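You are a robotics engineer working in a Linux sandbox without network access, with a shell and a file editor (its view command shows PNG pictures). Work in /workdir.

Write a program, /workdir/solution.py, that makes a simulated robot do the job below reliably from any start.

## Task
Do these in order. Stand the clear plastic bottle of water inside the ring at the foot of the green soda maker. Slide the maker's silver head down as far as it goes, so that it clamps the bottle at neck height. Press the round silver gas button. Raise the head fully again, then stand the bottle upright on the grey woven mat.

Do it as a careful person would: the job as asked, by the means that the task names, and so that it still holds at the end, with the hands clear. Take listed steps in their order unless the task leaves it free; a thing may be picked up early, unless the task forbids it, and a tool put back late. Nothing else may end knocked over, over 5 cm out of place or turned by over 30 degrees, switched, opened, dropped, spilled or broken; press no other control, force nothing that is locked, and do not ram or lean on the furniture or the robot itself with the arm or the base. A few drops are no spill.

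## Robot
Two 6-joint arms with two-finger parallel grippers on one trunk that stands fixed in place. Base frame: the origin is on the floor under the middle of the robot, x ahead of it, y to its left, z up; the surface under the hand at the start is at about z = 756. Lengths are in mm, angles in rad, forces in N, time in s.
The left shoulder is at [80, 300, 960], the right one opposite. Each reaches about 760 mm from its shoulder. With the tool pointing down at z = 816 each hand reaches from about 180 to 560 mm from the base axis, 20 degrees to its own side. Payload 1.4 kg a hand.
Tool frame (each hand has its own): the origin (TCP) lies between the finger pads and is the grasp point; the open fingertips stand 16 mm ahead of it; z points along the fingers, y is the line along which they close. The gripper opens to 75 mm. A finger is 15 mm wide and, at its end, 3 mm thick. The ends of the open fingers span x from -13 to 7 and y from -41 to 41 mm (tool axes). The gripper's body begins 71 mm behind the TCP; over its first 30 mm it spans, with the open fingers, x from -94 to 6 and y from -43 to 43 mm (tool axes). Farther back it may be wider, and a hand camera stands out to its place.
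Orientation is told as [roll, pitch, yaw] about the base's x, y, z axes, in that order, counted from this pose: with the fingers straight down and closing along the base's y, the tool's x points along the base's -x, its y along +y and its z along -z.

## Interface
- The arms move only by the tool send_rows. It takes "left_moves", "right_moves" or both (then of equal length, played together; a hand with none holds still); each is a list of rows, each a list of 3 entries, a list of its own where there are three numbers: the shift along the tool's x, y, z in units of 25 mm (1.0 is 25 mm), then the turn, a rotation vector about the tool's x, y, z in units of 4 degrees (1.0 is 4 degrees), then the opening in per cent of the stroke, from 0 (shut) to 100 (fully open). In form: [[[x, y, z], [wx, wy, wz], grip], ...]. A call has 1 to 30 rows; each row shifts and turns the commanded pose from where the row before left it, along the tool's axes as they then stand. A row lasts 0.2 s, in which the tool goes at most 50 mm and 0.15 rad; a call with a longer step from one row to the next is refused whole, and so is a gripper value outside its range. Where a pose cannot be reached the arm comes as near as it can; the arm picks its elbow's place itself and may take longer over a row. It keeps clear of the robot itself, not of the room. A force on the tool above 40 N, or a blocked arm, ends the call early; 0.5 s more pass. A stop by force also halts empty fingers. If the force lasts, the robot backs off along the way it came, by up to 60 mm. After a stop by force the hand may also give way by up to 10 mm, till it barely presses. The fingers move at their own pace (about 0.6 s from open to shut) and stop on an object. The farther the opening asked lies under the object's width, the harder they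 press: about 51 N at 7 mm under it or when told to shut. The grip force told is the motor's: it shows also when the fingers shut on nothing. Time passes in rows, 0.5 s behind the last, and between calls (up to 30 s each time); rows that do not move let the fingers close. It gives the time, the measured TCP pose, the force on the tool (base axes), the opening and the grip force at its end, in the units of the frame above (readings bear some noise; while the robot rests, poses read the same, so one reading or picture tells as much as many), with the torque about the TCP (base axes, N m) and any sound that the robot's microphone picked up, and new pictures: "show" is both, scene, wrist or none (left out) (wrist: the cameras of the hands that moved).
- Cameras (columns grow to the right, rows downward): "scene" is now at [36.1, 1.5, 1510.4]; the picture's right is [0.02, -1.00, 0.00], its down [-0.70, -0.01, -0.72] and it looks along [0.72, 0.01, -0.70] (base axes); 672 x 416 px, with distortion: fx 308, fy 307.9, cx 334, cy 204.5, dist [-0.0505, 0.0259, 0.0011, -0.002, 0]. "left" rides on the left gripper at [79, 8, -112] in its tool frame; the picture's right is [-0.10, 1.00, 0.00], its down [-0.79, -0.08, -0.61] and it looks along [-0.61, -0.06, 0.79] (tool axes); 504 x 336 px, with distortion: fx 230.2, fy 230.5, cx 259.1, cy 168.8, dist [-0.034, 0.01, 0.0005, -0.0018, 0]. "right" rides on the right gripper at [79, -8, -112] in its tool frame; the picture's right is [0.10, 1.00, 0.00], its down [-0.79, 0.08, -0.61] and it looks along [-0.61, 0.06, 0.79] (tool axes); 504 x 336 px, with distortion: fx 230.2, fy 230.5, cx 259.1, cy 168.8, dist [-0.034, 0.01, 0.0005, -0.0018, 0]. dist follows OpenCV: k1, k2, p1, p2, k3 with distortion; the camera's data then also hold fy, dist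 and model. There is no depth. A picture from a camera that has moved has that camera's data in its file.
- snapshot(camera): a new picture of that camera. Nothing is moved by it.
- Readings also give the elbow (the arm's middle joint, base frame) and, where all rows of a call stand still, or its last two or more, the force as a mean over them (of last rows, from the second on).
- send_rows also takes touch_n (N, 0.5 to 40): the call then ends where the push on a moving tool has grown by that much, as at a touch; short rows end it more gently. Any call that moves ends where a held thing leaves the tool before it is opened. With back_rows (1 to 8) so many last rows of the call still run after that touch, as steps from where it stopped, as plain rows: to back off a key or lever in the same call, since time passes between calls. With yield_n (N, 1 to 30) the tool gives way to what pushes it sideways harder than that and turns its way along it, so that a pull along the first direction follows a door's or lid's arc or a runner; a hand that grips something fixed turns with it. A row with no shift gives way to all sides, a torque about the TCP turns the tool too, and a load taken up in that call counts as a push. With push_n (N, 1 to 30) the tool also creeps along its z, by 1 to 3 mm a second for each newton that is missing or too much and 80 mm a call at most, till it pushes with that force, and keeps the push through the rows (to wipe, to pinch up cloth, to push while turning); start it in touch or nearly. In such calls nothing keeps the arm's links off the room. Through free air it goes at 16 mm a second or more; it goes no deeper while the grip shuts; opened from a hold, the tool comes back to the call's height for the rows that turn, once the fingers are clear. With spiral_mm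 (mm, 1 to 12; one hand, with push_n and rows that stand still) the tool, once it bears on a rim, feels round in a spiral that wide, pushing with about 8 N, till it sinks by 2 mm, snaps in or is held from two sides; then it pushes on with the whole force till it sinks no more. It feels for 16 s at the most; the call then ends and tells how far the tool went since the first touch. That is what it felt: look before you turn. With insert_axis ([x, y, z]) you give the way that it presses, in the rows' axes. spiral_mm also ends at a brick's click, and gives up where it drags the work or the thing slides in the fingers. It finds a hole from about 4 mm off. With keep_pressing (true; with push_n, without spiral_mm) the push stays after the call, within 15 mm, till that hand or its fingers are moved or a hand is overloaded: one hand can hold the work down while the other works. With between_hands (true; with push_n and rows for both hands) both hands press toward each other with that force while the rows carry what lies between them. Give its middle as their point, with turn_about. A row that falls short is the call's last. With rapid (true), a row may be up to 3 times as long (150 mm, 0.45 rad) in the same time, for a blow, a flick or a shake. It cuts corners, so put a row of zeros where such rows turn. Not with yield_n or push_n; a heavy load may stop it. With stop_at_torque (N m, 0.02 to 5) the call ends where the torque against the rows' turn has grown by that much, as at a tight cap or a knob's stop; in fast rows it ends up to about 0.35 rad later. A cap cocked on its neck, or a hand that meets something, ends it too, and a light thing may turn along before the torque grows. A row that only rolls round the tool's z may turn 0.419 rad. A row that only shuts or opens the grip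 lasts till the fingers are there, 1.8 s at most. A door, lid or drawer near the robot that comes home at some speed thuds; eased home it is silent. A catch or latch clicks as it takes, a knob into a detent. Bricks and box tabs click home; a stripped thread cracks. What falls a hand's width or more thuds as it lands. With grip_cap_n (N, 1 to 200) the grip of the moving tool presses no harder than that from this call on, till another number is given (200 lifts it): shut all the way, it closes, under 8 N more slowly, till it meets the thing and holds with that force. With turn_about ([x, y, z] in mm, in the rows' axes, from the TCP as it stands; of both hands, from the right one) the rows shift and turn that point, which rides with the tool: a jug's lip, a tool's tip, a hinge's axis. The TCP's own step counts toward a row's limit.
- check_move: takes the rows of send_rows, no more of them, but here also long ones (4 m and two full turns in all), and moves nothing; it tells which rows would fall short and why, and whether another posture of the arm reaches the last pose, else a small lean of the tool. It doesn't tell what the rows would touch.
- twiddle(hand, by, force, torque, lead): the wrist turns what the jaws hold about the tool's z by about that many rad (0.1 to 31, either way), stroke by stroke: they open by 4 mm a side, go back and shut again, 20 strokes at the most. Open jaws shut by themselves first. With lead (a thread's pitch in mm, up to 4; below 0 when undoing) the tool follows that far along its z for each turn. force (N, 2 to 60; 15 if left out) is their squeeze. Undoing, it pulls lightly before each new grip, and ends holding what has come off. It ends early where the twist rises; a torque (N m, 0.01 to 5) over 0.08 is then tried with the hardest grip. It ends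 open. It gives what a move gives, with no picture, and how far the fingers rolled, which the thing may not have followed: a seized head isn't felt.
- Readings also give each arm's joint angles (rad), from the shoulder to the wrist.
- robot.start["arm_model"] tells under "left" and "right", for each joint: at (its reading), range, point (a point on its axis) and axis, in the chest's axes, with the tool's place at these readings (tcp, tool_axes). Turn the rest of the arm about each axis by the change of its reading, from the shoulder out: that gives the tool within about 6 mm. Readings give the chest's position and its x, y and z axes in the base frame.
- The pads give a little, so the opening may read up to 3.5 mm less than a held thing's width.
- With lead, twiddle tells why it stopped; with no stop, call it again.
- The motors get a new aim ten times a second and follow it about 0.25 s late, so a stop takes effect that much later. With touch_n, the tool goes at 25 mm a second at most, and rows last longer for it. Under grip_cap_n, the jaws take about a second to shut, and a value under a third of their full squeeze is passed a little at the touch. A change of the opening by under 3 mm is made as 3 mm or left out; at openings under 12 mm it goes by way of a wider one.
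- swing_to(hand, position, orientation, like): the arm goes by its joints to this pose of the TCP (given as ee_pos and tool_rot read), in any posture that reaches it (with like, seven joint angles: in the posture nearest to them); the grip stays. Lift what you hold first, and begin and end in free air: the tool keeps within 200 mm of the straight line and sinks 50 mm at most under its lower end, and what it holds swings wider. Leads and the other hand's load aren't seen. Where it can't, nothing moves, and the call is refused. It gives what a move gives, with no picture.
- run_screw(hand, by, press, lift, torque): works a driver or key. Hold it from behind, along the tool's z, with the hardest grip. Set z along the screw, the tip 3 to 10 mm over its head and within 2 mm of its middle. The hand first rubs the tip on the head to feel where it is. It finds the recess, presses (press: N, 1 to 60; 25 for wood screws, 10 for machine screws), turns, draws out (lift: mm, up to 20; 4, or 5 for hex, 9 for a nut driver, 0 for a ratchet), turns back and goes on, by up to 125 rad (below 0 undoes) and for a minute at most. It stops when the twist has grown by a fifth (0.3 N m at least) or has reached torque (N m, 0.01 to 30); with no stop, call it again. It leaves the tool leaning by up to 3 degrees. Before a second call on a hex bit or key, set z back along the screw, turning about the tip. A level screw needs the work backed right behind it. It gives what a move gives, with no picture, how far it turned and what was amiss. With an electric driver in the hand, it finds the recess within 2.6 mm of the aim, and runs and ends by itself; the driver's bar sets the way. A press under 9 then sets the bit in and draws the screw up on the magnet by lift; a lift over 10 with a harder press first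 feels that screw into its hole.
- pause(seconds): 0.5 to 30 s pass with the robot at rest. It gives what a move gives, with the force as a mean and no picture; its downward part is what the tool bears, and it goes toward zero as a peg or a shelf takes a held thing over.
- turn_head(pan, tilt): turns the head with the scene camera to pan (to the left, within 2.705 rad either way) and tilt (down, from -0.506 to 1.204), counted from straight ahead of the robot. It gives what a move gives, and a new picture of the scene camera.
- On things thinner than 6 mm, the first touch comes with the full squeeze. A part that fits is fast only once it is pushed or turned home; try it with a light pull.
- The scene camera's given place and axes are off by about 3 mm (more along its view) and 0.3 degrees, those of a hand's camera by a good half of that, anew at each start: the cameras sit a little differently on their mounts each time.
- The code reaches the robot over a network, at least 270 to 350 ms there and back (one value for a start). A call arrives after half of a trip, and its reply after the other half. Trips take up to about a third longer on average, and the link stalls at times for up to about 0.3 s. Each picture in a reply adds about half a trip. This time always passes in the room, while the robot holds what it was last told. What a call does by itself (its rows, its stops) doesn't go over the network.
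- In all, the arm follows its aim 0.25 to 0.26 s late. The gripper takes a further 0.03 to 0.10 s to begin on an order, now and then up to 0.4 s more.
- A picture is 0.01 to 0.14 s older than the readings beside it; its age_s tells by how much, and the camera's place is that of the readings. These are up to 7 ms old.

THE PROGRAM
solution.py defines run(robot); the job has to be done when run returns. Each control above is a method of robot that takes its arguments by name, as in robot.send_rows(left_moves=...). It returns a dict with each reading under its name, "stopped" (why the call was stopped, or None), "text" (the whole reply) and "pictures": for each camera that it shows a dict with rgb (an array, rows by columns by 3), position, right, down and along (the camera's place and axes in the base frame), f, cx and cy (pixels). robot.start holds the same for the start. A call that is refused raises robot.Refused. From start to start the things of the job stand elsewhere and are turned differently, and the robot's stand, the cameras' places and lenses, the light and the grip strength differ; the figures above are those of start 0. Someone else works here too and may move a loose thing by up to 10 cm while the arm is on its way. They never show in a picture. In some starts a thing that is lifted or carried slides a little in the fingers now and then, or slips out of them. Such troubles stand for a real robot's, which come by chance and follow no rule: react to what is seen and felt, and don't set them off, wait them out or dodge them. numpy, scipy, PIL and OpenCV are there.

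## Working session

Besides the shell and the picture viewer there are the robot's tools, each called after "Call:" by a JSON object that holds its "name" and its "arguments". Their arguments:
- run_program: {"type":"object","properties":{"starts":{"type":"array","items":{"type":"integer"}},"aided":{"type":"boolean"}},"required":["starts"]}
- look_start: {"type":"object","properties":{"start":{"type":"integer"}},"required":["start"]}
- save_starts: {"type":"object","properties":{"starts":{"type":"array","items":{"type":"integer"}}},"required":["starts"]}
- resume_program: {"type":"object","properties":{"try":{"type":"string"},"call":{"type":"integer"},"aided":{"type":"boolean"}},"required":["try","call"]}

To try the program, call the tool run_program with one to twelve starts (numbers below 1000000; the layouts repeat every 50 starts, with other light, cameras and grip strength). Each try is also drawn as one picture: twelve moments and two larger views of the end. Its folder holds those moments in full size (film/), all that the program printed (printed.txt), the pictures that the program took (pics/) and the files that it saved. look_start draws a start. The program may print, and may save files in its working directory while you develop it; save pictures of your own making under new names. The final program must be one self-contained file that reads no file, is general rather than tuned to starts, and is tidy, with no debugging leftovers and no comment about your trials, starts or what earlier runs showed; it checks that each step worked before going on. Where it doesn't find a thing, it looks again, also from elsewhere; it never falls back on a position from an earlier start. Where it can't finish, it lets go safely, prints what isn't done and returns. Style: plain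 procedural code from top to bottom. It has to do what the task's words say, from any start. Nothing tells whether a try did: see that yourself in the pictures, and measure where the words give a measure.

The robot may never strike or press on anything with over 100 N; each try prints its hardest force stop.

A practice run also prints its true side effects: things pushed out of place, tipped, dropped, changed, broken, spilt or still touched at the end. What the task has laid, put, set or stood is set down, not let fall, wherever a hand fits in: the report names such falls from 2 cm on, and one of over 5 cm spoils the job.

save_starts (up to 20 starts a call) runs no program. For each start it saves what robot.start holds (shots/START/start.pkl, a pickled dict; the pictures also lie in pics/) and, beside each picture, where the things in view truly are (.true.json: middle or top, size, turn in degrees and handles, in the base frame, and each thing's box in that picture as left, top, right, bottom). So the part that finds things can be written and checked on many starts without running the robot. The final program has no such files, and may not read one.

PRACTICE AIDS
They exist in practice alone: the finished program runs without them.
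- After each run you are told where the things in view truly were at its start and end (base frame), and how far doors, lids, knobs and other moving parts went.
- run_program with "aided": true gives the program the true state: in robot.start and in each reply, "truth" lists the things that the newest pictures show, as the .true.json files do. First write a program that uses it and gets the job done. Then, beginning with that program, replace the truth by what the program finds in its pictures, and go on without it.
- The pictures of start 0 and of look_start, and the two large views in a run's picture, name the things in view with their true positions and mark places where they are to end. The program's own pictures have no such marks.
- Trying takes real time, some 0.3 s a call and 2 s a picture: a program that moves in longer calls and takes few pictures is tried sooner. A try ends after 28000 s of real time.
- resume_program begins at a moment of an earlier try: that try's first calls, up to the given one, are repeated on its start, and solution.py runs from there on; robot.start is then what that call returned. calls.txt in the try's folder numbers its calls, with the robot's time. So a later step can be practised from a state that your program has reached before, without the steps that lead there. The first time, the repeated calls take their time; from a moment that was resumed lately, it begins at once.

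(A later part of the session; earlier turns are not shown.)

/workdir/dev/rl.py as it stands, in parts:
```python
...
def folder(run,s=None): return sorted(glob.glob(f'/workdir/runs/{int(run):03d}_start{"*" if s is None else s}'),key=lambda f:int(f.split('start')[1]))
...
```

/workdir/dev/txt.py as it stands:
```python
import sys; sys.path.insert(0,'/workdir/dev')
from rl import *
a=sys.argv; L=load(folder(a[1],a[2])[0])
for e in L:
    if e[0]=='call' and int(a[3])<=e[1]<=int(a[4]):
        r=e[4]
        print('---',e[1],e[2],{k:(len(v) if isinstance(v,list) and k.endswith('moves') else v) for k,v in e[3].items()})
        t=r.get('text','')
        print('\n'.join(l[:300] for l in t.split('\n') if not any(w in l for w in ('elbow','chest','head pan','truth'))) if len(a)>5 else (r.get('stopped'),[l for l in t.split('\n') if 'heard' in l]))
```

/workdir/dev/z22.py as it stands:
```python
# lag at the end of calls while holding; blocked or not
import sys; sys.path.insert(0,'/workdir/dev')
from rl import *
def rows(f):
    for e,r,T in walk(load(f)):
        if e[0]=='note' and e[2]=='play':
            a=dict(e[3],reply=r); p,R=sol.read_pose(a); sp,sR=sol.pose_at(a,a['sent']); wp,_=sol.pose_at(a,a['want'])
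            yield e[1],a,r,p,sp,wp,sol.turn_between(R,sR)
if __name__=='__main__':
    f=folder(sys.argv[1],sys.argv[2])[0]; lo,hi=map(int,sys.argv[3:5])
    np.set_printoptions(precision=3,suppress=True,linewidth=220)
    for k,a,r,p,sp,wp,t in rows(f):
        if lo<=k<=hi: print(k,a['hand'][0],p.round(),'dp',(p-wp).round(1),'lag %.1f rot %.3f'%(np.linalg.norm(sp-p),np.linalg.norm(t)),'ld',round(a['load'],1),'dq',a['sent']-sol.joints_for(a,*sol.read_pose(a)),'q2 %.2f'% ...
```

```bash
cd /workdir; python dev/txt.py 030 29 25 32 v | grep -v "^left" | cut -c1-300;  python dev/txt.py 030 129 40 47 v | grep -v "^left" | cut -c1-300; python - <<'EOF'
import sys; sys.path.insert(0,'/workdir/dev')
from z22 import *
np.set_printoptions(precision=3,suppress=True,linewidth=220)
for s,lo,hi in ((29,25,32),(29,60,69),(129,29,47)):
  for k,a,r,p,sp,wp,t in rows(folder('030',s)[0]):
    if lo<=k<=hi: print(s,k,'want',a['want'],'sent',a['sent'],'trim',a['trim'])
EOF
```

```text
--- 25 send_rows {'right_moves': 3, 'show': 'none'}
time_s: 45.4
right_ee_pos: [400.1, -143.9, 1010.6]
right_tool_rot: [-2.101, -1.433, 3.048]
right_ft_force: [-1.7, 0.1, 0.5]
right_mean force: [-1.6, -0.97, 0.25]
right_torque: [-0.09, -0.16, 0.03]
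right_width: 44.0
right_grasp_force: 50.8
right_joint angles: [0.091, -0.087, 0.0, 2.74, -1.19, 0.714, -0.038]
right joints allow a turn about the tool's z of: [1.92, -1.571]
--- 26 snapshot {'camera': 'scene'}
taken
--- 27 send_rows {'right_moves': 7, 'show': 'none'}
time_s: 48.2
right_ee_pos: [402.6, -145.1, 1025.3]
right_tool_rot: [-2.109, -1.438, 3.037]
right_ft_force: [2.8, 0.3, -12.2]
right_torque: [-0.05, -0.18, -0.13]
right_width: 44.0
right_grasp_force: 51.2
right_joint angles: [0.093, -0.154, 0.0, 2.709, -1.086, 0.735, -0.038]
right joints allow a turn about the tool's z of: [1.92, -1.745]
--- 28 send_rows {'right_moves': 2, 'show': 'none'}
time_s: 49.9
right_ee_pos: [397.7, -145.7, 1012.3]
right_tool_rot: [-1.944, -1.496, 2.881]
right_ft_force: [0.2, -0.2, -2.8]
right_torque: [-0.04, -0.01, -0.06]
right_width: 43.9
right_grasp_force: 51.2
right_joint angles: [0.091, -0.155, 0.0, 2.719, -1.035, 0.724, -0.04]
right joints allow a turn about the tool's z of: [2.094, -1.92]
stops so far: 1
stopped in row 2 (right hand): the arm was blocked; the commanded pose is now the measured one
--- 29 send_rows {'right_moves': 7, 'show': 'none'}
time_s: 52.8
right_ee_pos: [397.4, -145.2, 1013.0]
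right_tool_rot: [-2.021, -1.508, 2.957]
right_ft_force: [0.3, 1.4, -3.5]
right_torque: [-0.03, -0.14, -0.09]
right_width: 43.9
right_grasp_force: 50.5
right_joint angles: [0.091, -0.161, 0.0, 2.717, -1.028, 0.726, -0.026]
right joints allow a turn about the tool's z of: [1.92, -1.92]
stops so far: 2
stopped in row 7 (right hand): the arm was blocked; the commanded pose is now the measured one
--- 30 send_rows {'right_moves': 8, 'show': 'none'}
time_s: 55.4
right_ee_pos: [400.8, -143.4, 1061.1]
right_tool_rot: [-2.213, -1.288, -3.126]
right_ft_force: [3.3, -0.7, -11.6]
right_torque: [0.05, 0.0, -0.04]
right_width: 43.9
right_grasp_force: 51.4
right_joint angles: [0.093, -0.183, 0.0, 2.697, -1.197, 0.716, -0.033]
right joints allow a turn about the tool's z of: [1.571, -1.396]
stops so far: 2
--- 31 send_rows {'right_moves': 2, 'show': 'none'}
time_s: 57.2
right_ee_pos: [395.6, -144.9, 1013.0]
right_tool_rot: [-2.054, -1.499, 2.998]
right_ft_force: [-0.4, 0.6, -2.7]
right_torque: [-0.01, 0.04, -0.03]
right_width: 43.9
right_grasp_force: 51.2
right_joint angles: [0.089, -0.155, 0.0, 2.724, -1.051, 0.714, -0.024]
right joints allow a turn about the tool's z of: [1.92, -1.745]
stops so far: 3
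stopped in row 2 (right hand): the arm was blocked; the commanded pose is now the measured one
--- 32 send_rows {'right_moves': 4, 'show': 'none'}
time_s: 59.4
right_ee_pos: [384.4, -145.0, 1011.5]
right_tool_rot: [-2.178, -1.428, 3.119]
right_ft_force: [0.5, 0.0, -1.7]
right_torque: [0.11, -0.1, -0.02]
right_width: 43.9
right_grasp_force: 51.1
right_joint angles: [0.093, -0.148, 0.0, 2.803, -1.208, 0.723, -0.024]
right joints allow a turn about the tool's z of: [1.745, -1.396]
stops so far: 4
stopped in row 4 (right hand): the arm was blocked; the commanded pose is now the measured one
--- 40 send_rows {'right_moves': 3, 'show': 'none'}
time_s: 63.4
right_ee_pos: [445.4, -247.4, 1052.3]
right_tool_rot: [-2.402, -1.428, -2.964]
right_ft_force: [0.7, 1.2, -4.3]
right_torque: [-0.03, 0.0, -0.13]
right_width: 43.7
right_grasp_force: 50.8
right_joint angles: [-0.281, 0.038, 0.0, 2.494, -1.25, 0.38, 0.171]
right joints allow a turn about the tool's z of: [1.745, -1.571]
--- 41 snapshot {'camera': 'scene'}
taken
--- 42 send_rows {'right_moves': 14, 'show': 'none'}
time_s: 68.4
right_ee_pos: [512.5, -147.3, 1041.6]
right_tool_rot: [-2.794, -1.417, -2.567]
right_ft_force: [0.3, 0.0, -3.2]
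right_torque: [0.06, -0.01, -0.02]
right_width: 43.7
right_grasp_force: 51.0
right_joint angles: [0.051, 0.267, 0.0, 2.283, -1.204, 0.707, 0.119]
right joints allow a turn about the tool's z of: [1.92, -2.094]
stops so far: 1
stopped in row 14 (right hand): the arm was blocked; the commanded pose is now the measured one
--- 43 send_rows {'right_moves': 7, 'show': 'none'}
time_s: 71.2
right_ee_pos: [512.5, -146.5, 1042.0]
right_tool_rot: [-2.796, -1.412, -2.573]
right_ft_force: [-0.7, 1.2, -2.9]
right_torque: [0.05, -0.01, -0.13]
right_width: 43.7
right_grasp_force: 50.5
right_joint angles: [0.056, 0.265, 0.0, 2.288, -1.208, 0.723, 0.117]
right joints allow a turn about the tool's z of: [1.92, -1.92]
stops so far: 2
stopped in row 7 (right hand): the arm was blocked; the commanded pose is now the measured one
--- 44 send_rows {'right_moves': 8, 'show': 'none'}
time_s: 74.2
right_ee_pos: [511.7, -145.8, 1045.1]
right_tool_rot: [-2.774, -1.41, -2.59]
right_ft_force: [0.5, 0.0, -4.2]
right_torque: [0.02, -0.03, -0.11]
right_width: 43.7
right_grasp_force: 51.1
right_joint angles: [0.056, 0.258, 0.0, 2.285, -1.199, 0.716, 0.115]
right joints allow a turn about the tool's z of: [1.92, -1.92]
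stops so far: 3
stopped in row 8 (right hand): the arm was blocked (hand on something outside); the commanded pose is now the measured one
--- 45 send_rows {'right_moves': 7, 'show': 'none'}
time_s: 76.9
right_ee_pos: [499.3, -147.0, 1043.1]
right_tool_rot: [-2.772, -1.4, -2.595]
right_ft_force: [1.4, -0.3, -3.1]
right_torque: [0.03, -0.09, -0.12]
right_width: 43.7
right_grasp_force: 50.5
right_joint angles: [0.054, 0.232, 0.0, 2.346, -1.251, 0.719, 0.122]
right joints allow a turn about the tool's z of: [1.92, -1.396]
stops so far: 4
stopped in row 7 (right hand): the arm was blocked; the commanded pose is now the measured one
--- 46 send_rows {'right_moves': 7, 'show': 'none'}
time_s: 79.7
right_ee_pos: [498.6, -147.5, 1050.7]
right_tool_rot: [-2.7, -1.38, -2.665]
right_ft_force: [0.9, 0.3, -3.3]
right_torque: [0.01, 0.0, -0.12]
right_width: 43.7
right_grasp_force: 51.3
right_joint angles: [0.054, 0.216, 0.0, 2.342, -1.251, 0.717, 0.119]
right joints allow a turn about the tool's z of: [1.92, -1.396]
stops so far: 5
stopped in row 7 (right hand): the arm was blocked; the commanded pose is now the measured one
--- 47 send_rows {'right_moves': 8, 'show': 'none'}
time_s: 82.7
right_ee_pos: [502.3, -147.1, 1047.3]
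right_tool_rot: [-2.725, -1.388, -2.644]
right_ft_force: [0.9, 0.3, -3.5]
right_torque: [-0.03, -0.1, -0.13]
right_width: 43.7
right_grasp_force: 51.4
right_joint angles: [0.056, 0.234, 0.0, 2.332, -1.25, 0.723, 0.119]
right joints allow a turn about the tool's z of: [1.92, -1.396]
stops so far: 6
stopped in row 8 (right hand): the arm was blocked; the commanded pose is now the measured one
29 25 want [ 0.089 -0.084  2.747 -1.193  0.857 -0.036] sent [ 0.092 -0.075  2.738 -1.199  0.853 -0.034] trim [0. 0. 0. 0. 0. 0.]
29 27 want [ 0.089 -0.159  2.712 -1.088  0.857 -0.033] sent [ 0.092 -0.193  2.674 -1.188  0.846 -0.033] trim [0. 0. 0. 0. 0. 0.]
29 28 want [ 0.089 -0.159  2.712 -1.088  0.857 -0.033] sent [ 0.084 -0.198  2.682 -1.187  0.868 -0.029] trim [-0.002 -0.005  0.002  0.     0.014  0.004]
29 29 want [ 0.089 -0.16   2.712 -1.086  0.857 -0.033] sent [ 0.092 -0.197  2.671 -1.208  0.853 -0.034] trim [0. 0. 0. 0. 0. 0.]
29 30 want [ 0.089 -0.161  2.711 -1.085  0.857 -0.033] sent [ 0.088 -0.2    2.668 -1.217  0.852 -0.038] trim [0. 0. 0. 0. 0. 0.]
29 31 want [ 0.089 -0.161  2.711 -1.085  0.857 -0.033] sent [ 0.084 -0.168  2.695 -1.165  0.854 -0.038] trim [-0.002  0.015  0.01   0.04   0.001 -0.   ]
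29 32 want [ 0.09  -0.157  2.804 -1.181  0.856 -0.033] sent [ 0.093 -0.162  2.813 -1.187  0.854 -0.035] trim [0. 0. 0. 0. 0. 0.]
29 61 want [ 0.086 -0.222  2.762 -1.073  0.861 -0.037] sent [ 0.089 -0.255  2.724 -1.172  0.85  -0.038] trim [ 0.  0.  0. -0. -0.  0.]
29 62 want [ 0.086 -0.223  2.762 -1.071  0.861 -0.037] sent [ 0.083 -0.258  2.721 -1.193  0.857 -0.038] trim [0. 0. 0. 0. 0. 0.]
29 63 want [ 0.086 -0.223  2.762 -1.071  0.861 -0.037] sent [ 0.088 -0.233  2.731 -1.141  0.861 -0.046] trim [ 0.002  0.008  0.003  0.04   0.005 -0.004]
29 64 want [ 0.086 -0.223  2.762 -1.071  0.861 -0.037] sent [ 0.095 -0.232  2.742 -1.141  0.853 -0.047] trim [ 0.006  0.009  0.007  0.04   0.002 -0.005]
29 65 want [ 0.086 -0.224  2.761 -1.07   0.861 -0.037] sent [ 0.089 -0.262  2.717 -1.201  0.856 -0.043] trim [0. 0. 0. 0. 0. 0.]
29 66 want [ 0.086 -0.224  2.761 -1.07   0.861 -0.037] sent [ 0.084 -0.228  2.745 -1.149  0.86  -0.036] trim [-0.002  0.016  0.01   0.04   0.004  0.002]
129 29 want [ 0.111 -0.156  2.723 -1.15   0.806  0.019] sent [ 0.108 -0.191  2.685 -1.253  0.799  0.018] trim [0. 0. 0. 0. 0. 0.]
129 33 want [-0.222  0.097  2.522 -1.302  1.138  0.138] sent [-0.225  0.079  2.488 -1.389  1.12   0.138] trim [0. 0. 0. 0. 0. 0.]
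129 34 want [-0.222  0.03   2.486 -1.199  1.138  0.138] sent [-0.225 -0.006  2.451 -1.274  1.12   0.138] trim [0. 0. 0. 0. 0. 0.]
129 37 want [-0.222  0.03   2.486 -1.199  1.138  0.138] sent [-0.225 -0.006  2.451 -1.274  1.12   0.138] trim [0. 0. 0. 0. 0. 0.]
129 38 want [-0.222  0.03   2.486 -1.199  1.138  0.138] sent [-0.228  0.006  2.454 -1.299  1.136  0.148] trim [-0.003  0.004  0.001 -0.013  0.017  0.01 ]
129 40 want [-0.28   0.038  2.491 -1.248  1.193  0.177] sent [-0.285  0.025  2.475 -1.343  1.188  0.187] trim [-0.003  0.004  0.001 -0.013  0.017  0.01 ]
129 42 want [ 0.053  0.266  2.275 -1.25   0.862  0.121] sent [ 0.056  0.241  2.237 -1.359  0.838  0.116] trim [-0.  0.  0. -0.  0.  0.]
129 43 want [ 0.053  0.265  2.275 -1.249  0.862  0.121] sent [ 0.056  0.219  2.234 -1.368  0.836  0.12 ] trim [0. 0. 0. 0. 0. 0.]
129 44 want [ 0.053  0.265  2.274 -1.248  0.862  0.121] sent [ 0.05   0.215  2.231 -1.377  0.842  0.12 ] trim [0. 0. 0. 0. 0. 0.]
129 45 want [ 0.054  0.227  2.328 -1.261  0.853  0.118] sent [ 0.051  0.185  2.308 -1.371  0.83   0.118] trim [0. 0. 0. 0. 0. 0.]
129 46 want [ 0.054  0.226  2.327 -1.26   0.853  0.118] sent [ 0.053  0.181  2.287 -1.38   0.835  0.114] trim [0. 0. 0. 0. 0. 0.]
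129 47 want [ 0.054  0.226  2.327 -1.259  0.853  0.118] sent [ 0.057  0.195  2.284 -1.389  0.826  0.114] trim [0. 0. 0. 0. 0. 0.]
```

```bash
cd /workdir; ls; wc -l src/*.py; cat src/a_head.py; cat src/c_arm.py
```

```text
build.py
dev
pics
runs
shots
solution.py
src
src_v1
src_v2
src_v3
src_v4
src_v5
src_v6
start0
v
   60 src/a_head.py
  274 src/b_see.py
  271 src/c_arm.py
  621 src/d_job.py
   43 src/z_dbg.py
 1269 total
"""Fizz a bottle of water in the soda maker, then stand it on the mat.

The head camera finds the maker, the bottle and the mat by fitting outlines to picture edges.
The same fit in a hand's camera tells where that hand truly is, as its readings are off.
Lengths are in mm, angles in rad, forces in N.
"""
import contextlib
import functools
import itertools
import warnings

import cv2
import numpy as np
from scipy.ndimage import gaussian_filter
from scipy.spatial.transform import Rotation

UP = np.array([0.0, 0.0, 1.0])
DEG = np.pi / 180
RNG = np.random.default_rng(0)
TABLE = 756.5

# The maker in its own frame: origin in the middle of the ring, x toward the column.
# Each part is a rounded block: middle x, half length, half width, corner radius, bottom, top.
FOOT = (53, 115, 65, 42, -20, 0)
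COLUMN = (118, 44.5, 50, 28.5, 0, 370)
HEAD = (12.5, 60, 44.5, 30, 286, 329.5)
BUTTON = (118, 19.5, 19.5, 19.4, 370, 377)
HEAD_TRAVEL = 58
SEAT = TABLE - FOOT[4]

# The bottle's wall from the bottom up: height, radius.
BOTTLE = ((5, 39), (150, 39.5), (199, 22), (225, 21.7))
NECK = 211
BOTTLE_WEIGHT = 6.2

# Handling it: the neck sits near the fingertips and leans back, so that the hand passes under the head.
GRIP_AHEAD = 3
LEAN = 4.5 * DEG
HOVER = 14
FOOT_BERTH = 104
TIP_BELOW_TCP = 10

# The arm's six driven joints: their range, kept short of singular poses, their stiffness in N mm per rad,
# and how far friction leaves them behind. Under a load the hand sags by FLEX mm per N more than the motors read.
# No push is harder than HARDEST.
LOWEST = np.array([-2.58, -1.53, 0.45, -1.53, -1.4, -2.06])
HIGHEST = np.array([2.58, 2.05, 3.05, 1.53, 1.4, 2.06])
STIFFNESS = np.array([80e3, 80e3, 80e3, 11e3, 11e3, 11e3])
FRICTION = np.array([3, 9, 9, 6, 4, 2]) / 1000
FLEX = 0.4
HARDEST = 36

# The arm's links, its parking posture, and the room that the hand keeps from the trunk and above the maker's head.
SHOULDER_OUT, UPPER_ARM, FOREARM, ELBOW_BEND, WRIST = 20, 264, 252.3, 0.24, 73.9
WRIST_TO_TCP = np.array([43.6, 0, 166.6])
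FINGERS_DOWN = np.diag([-1.0, 1.0, -1.0])
FOLDED = [-0.35, 1.6, 0.3, 0, 0]
HAND_CAMERA = np.array([79, 0, -125])
TRUNK_CORNER = np.array([200, 460, 935])
SAFE_HEIGHT = 1115


# ---------------------------------------------------------------- the arm's geometry

def aim(azimuth, dip=0.0, roll=0.0):
    """The tool's axes with the fingers along an azimuth, dipped below the level and rolled."""
    return turn_by(UP * azimuth) @ turn_by([0, dip - np.pi / 2, 0]) @ FINGERS_DOWN @ turn_by(UP * roll)


def azimuth_of(rotation):
    return np.arctan2(rotation[1, 2], rotation[0, 2])


def turn_between(first, second):
    return Rotation.from_matrix(first.T @ second).as_rotvec()


def pose_at(arm, joints):
    """The tool's position and axes, as the motors read them, at these joint angles."""
    out = heading(joints[0])
    side = np.cross(UP, out)
    upper, fore, link = (out * np.sin(a) + UP * np.cos(a) for a in np.cumsum(joints[1:4]) - [0, ELBOW_BEND, 0])
    z = link * np.cos(joints[4]) + side * np.sin(joints[4])
    x = turn_by(z * joints[5]) @ np.cross(side, link)
    rotation = np.c_[x, np.cross(z, x), z]
    wrist = arm["shoulder"] + SHOULDER_OUT * out + UPPER_ARM * upper + FOREARM * fore + WRIST * link
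    return wrist + rotation @ WRIST_TO_TCP, rotation


def joints_for(arm, position, rotation):
    """The joint angles at which the motors read this pose, or come nearest to it, with the elbow up."""
    x, _, z = rotation.T
    wrist = position - rotation @ WRIST_TO_TCP - arm["shoulder"]
    bearing = np.arctan2(wrist[1], wrist[0])
    out = heading(bearing)
    side = np.cross(UP, out)
    link = z - side * (z @ side)
    link /= np.linalg.norm(link)
    ahead, above = (wrist - WRIST * link) @ out - SHOULDER_OUT, (wrist - WRIST * link)[2]
    cosine = (ahead ** 2 + above ** 2 - UPPER_ARM ** 2 - FOREARM ** 2) / (2 * UPPER_ARM * FOREARM)
    bend = np.clip(np.arccos(np.clip(cosine, -1, 1)), LOWEST[2] - ELBOW_BEND, HIGHEST[2] - ELBOW_BEND)
    lean = np.arctan2(ahead, above) - np.arctan2(FOREARM * np.sin(bend), UPPER_ARM + FOREARM * np.cos(bend))
    pitch = (np.arctan2(link @ out, link[2]) - lean - bend - ELBOW_BEND + np.pi) % (2 * np.pi) - np.pi
    unrolled = np.cross(side, link)
    roll = np.arctan2(np.cross(unrolled, x) @ z, unrolled @ x)
    return np.array([bearing, lean, bend + ELBOW_BEND, pitch, np.arcsin(np.clip(z @ side, -1, 1)), roll])


def per_newton(arm, joints):
    """What the soft joints must be told on top, for the tool to push upward with one newton."""
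    heights = np.array([pose_at(arm, joints + step)[0][2] for step in 1e-4 * np.eye(6)])
    return (heights - pose_at(arm, joints)[0][2]) / 1e-4 / STIFFNESS


def read_pose(arm):
    position, angles = (arm["reply"][arm["hand"] + name] for name in ("_ee_pos", "_tool_rot"))
    return np.array(position), Rotation.from_euler("xyz", angles).as_matrix() @ FINGERS_DOWN


def corrected(arm, pose):
    """Where the tool truly is when the motors read this pose."""
    return pose[0] + arm["shift"] - UP * FLEX * arm["load"], arm["turn"] @ pose[1]


def true_pose(arm):
    return corrected(arm, read_pose(arm))


def wanted_pose(arm):
    return corrected(arm, pose_at(arm, arm["want"]))


def joints_to_reach(arm, position, rotation, load=0.0):
    return joints_for(arm, position - arm["shift"] + UP * FLEX * load, arm["turn"].T @ rotation)


def cramping(position, rotation):
    """How far the hand's camera comes into the room that the robot keeps free round its trunk."""
    return (TRUNK_CORNER - abs(position + rotation @ HAND_CAMERA)).min()


def strain(arm, position, rotation, load=0.0, shove=0.0):
    """Zero for an easy pose. It grows toward the ends of the joints' range, near the trunk, and where a lasting load
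    or a brief shove makes the arm trail its command so far that the robot would take it for blocked."""
    joints = joints_to_reach(arm, position, rotation)
    told = joints + (load + shove) * per_newton(arm, joints) if load or shove else joints
    reached = pose_at(arm, joints)[0]
    room = np.minimum([joints, told] - LOWEST, HIGHEST - [joints, told]).min()
    missed = np.linalg.norm(reached + arm["shift"] - position)
    trail = np.linalg.norm(pose_at(arm, told)[0] - reached) if load else 0
    outstretched = np.linalg.norm((position - arm["shoulder"])[:2]) - 660 if load else 0
    blocked = max(0, trail - 52) / 5 + max(0, trail - 64) + 100 * max(0, abs(told - joints)[1] - 0.16)
    stiff = 30 * max(0, 0.15 - room) + 200 * max(0, 0.03 - room)
    return stiff + blocked + (missed + max(0, cramping(position, rotation), outstretched)) / 3


# ---------------------------------------------------------------- moving

def new_arm(robot, hand, side):
    """An arm's state. shift and turn correct its readings, and hold tells how the bottle sits in its fingers."""
    arm = dict(robot=robot, hand=hand, side=side, reply=robot.start, grip=100,
               shoulder=np.array(robot.start["chest position"]) + [60, -300 * side, 0],
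               shift=np.zeros(3), turn=np.eye(3), sighted=False, parked=False, clicked=False, hold=None)
    start_from(arm, joints_for(arm, *read_pose(arm)))
    return arm


def start_from(arm, joints):
    """want is where the joints are to be, and sent is what they were told: that, plus load, trim and drag."""
    arm.update(want=joints, sent=joints, load=0.0, trim=np.zeros(6), drag=np.zeros(6))


def swing(arm, joints):
    """Go to these joint angles outright, so that the robot's command and the one kept here agree."""
    position, rotation = pose_at(arm, joints)
    with warnings.catch_warnings():
        warnings.simplefilter("ignore")
        angles = Rotation.from_matrix(rotation @ FINGERS_DOWN).as_euler("xyz")
    arm["reply"] = arm["robot"].swing_to(hand=arm["hand"], position=position.tolist(), orientation=angles.tolist())
    start_from(arm, joints)


def rows_between(arm, first, last):
    for count in range(1, 200):
        poses = [pose_at(arm, joints) for joints in np.linspace(first, last, count + 1)]
        steps = [((b[0] - a[0]) @ a[1], turn_between(a[1], b[1])) for a, b in zip(poses, poses[1:])]
        if all(np.linalg.norm(shift) < 48 and np.linalg.norm(turn) < 0.145 for shift, turn in steps):
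            break
    return [[(shift / 25).tolist(), (turn / (4 * DEG)).tolist(), arm["grip"]] for shift, turn in steps]


def play(*parts):
    """Command one arm or both, each given with a list of joint angles, a row each.
    Raises RuntimeError if the robot stops."""
    rows = {}
    for arm, path in parts:
        path = np.clip([arm["sent"], *path], LOWEST, HIGHEST)
        rows[arm["hand"]] = [row for first, last in zip(path, path[1:]) for row in rows_between(arm, first, last)]
        arm.update(sent=path[-1], parked=False)
    count = max(map(len, rows.values()))
    for arm, _ in parts:
        rows[arm["hand"]] += [[[0, 0, 0], [0, 0, 0], arm["grip"]]] * (count - len(rows[arm["hand"]]))
    for k in range(0, count, 30):
        reply = parts[0][0]["robot"].send_rows(**{hand + "_moves": rows[hand][k:k + 30] for hand in rows}, show="none")
        for arm, _ in parts:
            arm.update(reply=reply, clicked=arm["clicked"] or "heard: click" in reply["text"])
            note("play", arm)  #DBG
            if reply["stopped"]:
                start_from(arm, joints_for(arm, *read_pose(arm)))
        if reply["stopped"]:
            raise RuntimeError(reply["stopped"])


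def follow(arm, poses, load=None, trim=None):
    """Lead the tool through true poses while the load it is to bear and the joints' trim change evenly.
    Each joint is led by its friction. Where the arm can't fold far enough or nears the trunk, the fingers dip."""
    loads = np.linspace(arm["load"], arm["load"] if load is None else load, len(poses) + 1)[1:]
    trims = np.linspace(arm["trim"], arm["trim"] if trim is None else trim, len(poses) + 1)[1:]
    want, drag, path = arm["want"], arm["drag"], []
    for (position, rotation), load, trim in zip(poses, loads, trims):
        across, last, last_drag = np.cross(UP, rotation[:, 2]), want, drag
        for dip in np.arange(0, 30) * DEG:
            dipped = turn_by(across * dip) @ rotation
            want = joints_to_reach(arm, position, dipped, load)
            drag = np.clip(last_drag + 3 * (want - last), -FRICTION, FRICTION)
            told = want + load * per_newton(arm, want) + trim + drag
            if (np.abs([want, told]) < HIGHEST - 0.01)[:, 2:].all() and cramping(position, dipped) < 0:
                break
        else:
            raise RuntimeError("the arm can't fold that far")
        path.append(told)
    arm.update(want=want, load=load, trim=trim, drag=drag)
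    play((arm, path))


def move(arm, position, rotation=None, load=None, step=30):
    """Go straight to a true pose. The trim fits one place only, so it fades on a long way."""
    start, start_rotation = wanted_pose(arm)
    turn = np.zeros(3) if rotation is None else turn_between(start_rotation, rotation)
    way = np.linalg.norm(position - start)
    change = 0 if load is None else abs(load - arm["load"])
    count = int(max(way / step, np.linalg.norm(turn) / 0.12, change / 1.2)) + 2
    shares = np.linspace(0, 1, count + 1)[1:]
    poses = [(start + (position - start) * share, start_rotation @ turn_by(turn * share)) for share in shares]
    follow(arm, poses, load, arm["trim"] * (way < 45 and change == 0))


def settle(arm, within=1.5):
    """Trim out what friction and load keep the joints short of their aim."""
    for _ in range(3):
        (position, rotation), (goal, goal_rotation) = read_pose(arm), pose_at(arm, arm["want"])
        askew = np.linalg.norm(turn_between(rotation, goal_rotation))
        if np.linalg.norm(position - goal) < within and askew < within * 0.7 * DEG:
            return
        short = arm["want"] - joints_for(arm, position, rotation)
        arm["drag"] = np.clip(arm["drag"] + 1.5 * short, -FRICTION, FRICTION)
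        follow(arm, [wanted_pose(arm)] * 2, trim=np.clip(arm["trim"] + 0.7 * short, -0.04, 0.04))


def set_grip(arm, grip):
    if grip != arm["grip"]:
        arm["grip"] = grip
        play((arm, [arm["sent"]] * 3))


def push(arm, direction, stroke, force, helpers=()):
    """Push straight up (1) or down (-1) from about touching, a little harder each time, while a helper bears down.
    Tells whether it came to an end within the stroke: a click, or a stop that the hardest push doesn't move.
    The robot cuts a hard push short, so a stroke may take several."""
    position, rotation = wanted_pose(arm)
    start, height, arm["load"] = position[2], position[2], 0.0
    rests = [(helper, helper["want"] + helper["trim"], per_newton(helper, helper["want"])) for helper in helpers]
    for _ in range(16):
        arm["want"] = joints_to_reach(arm, np.r_[position[:2], height], rotation)
        ramp = np.linspace(2.5, force, int(force / 5) + 2)
        loads = np.r_[ramp[1:], [force] * 4, ramp[-2::-1]]
        with contextlib.suppress(RuntimeError):
            play((arm, arm["want"] + arm["trim"] + np.outer(direction * loads, per_newton(arm, arm["want"]))),
                 *[(helper, rest - np.outer(1 + 0.55 * loads, upward)) for helper, rest, upward in rests])
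        height, before = true_pose(arm)[0][2], height
        gone, gained = direction * (height - start), direction * (height - before)
        note("push", arm, force=force, gone=gone, clicked=arm["clicked"], stop=arm["reply"]["stopped"], hp=[true_pose(h)[0] for h in helpers])  #DBG
        if arm["clicked"] or (force == HARDEST and gained < 1):
            return True
        if gone > stroke + 15:
            break
        force = min(force + 3 * (gained < 15), HARDEST)
    return False


def park(arm):
    """Fold the arm high up and turn it to its own side, out of the picture."""
    if arm["parked"]:
        return
    if read_pose(arm)[0][2] < 1050:
        play((arm, [arm["sent"] - [0, 0.7, 0, 0, 0, 0]]))
    play((arm, [np.r_[arm["sent"][0], FOLDED]]))
    swing(arm, np.r_[-0.8 * arm["side"], FOLDED])
    arm["parked"] = True


def overhead(position, rotation):
    """The pose at the safe height over a pose. The fingers dip little there, or it would be out of reach."""
    excess = max(0, -np.arcsin(rotation[2, 2]) - 12 * DEG)
    raised = turn_by(excess * heading(azimuth_of(rotation) - np.pi / 2)) @ rotation
    return np.r_[position[:2], max(position[2], SAFE_HEIGHT)], raised


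def travel(arms, arm, position, rotation):
    """Bring a hand over a pose at the safe height, with the other of these arms parked."""
    for other in arms:
        if other is not arm:
            park(other)
    above, rotation = overhead(position, rotation)
    if arm["parked"]:
        arm["want"] = joints_to_reach(arm, above, rotation)
        play((arm, [np.r_[arm["want"][0], FOLDED], arm["want"]]))
    else:
        here, here_rotation = wanted_pose(arm)
        move(arm, *overhead(np.r_[here[:2], max(here[2], above[2])], here_rotation))
        move(arm, above, rotation)


def back_off(arm, distance):
    position, rotation = wanted_pose(arm)
    move(arm, position - distance * heading(azimuth_of(rotation)), load=0.0, step=15)


def withdraw(arm):
    move(arm, *overhead(*wanted_pose(arm)))
    park(arm)
```

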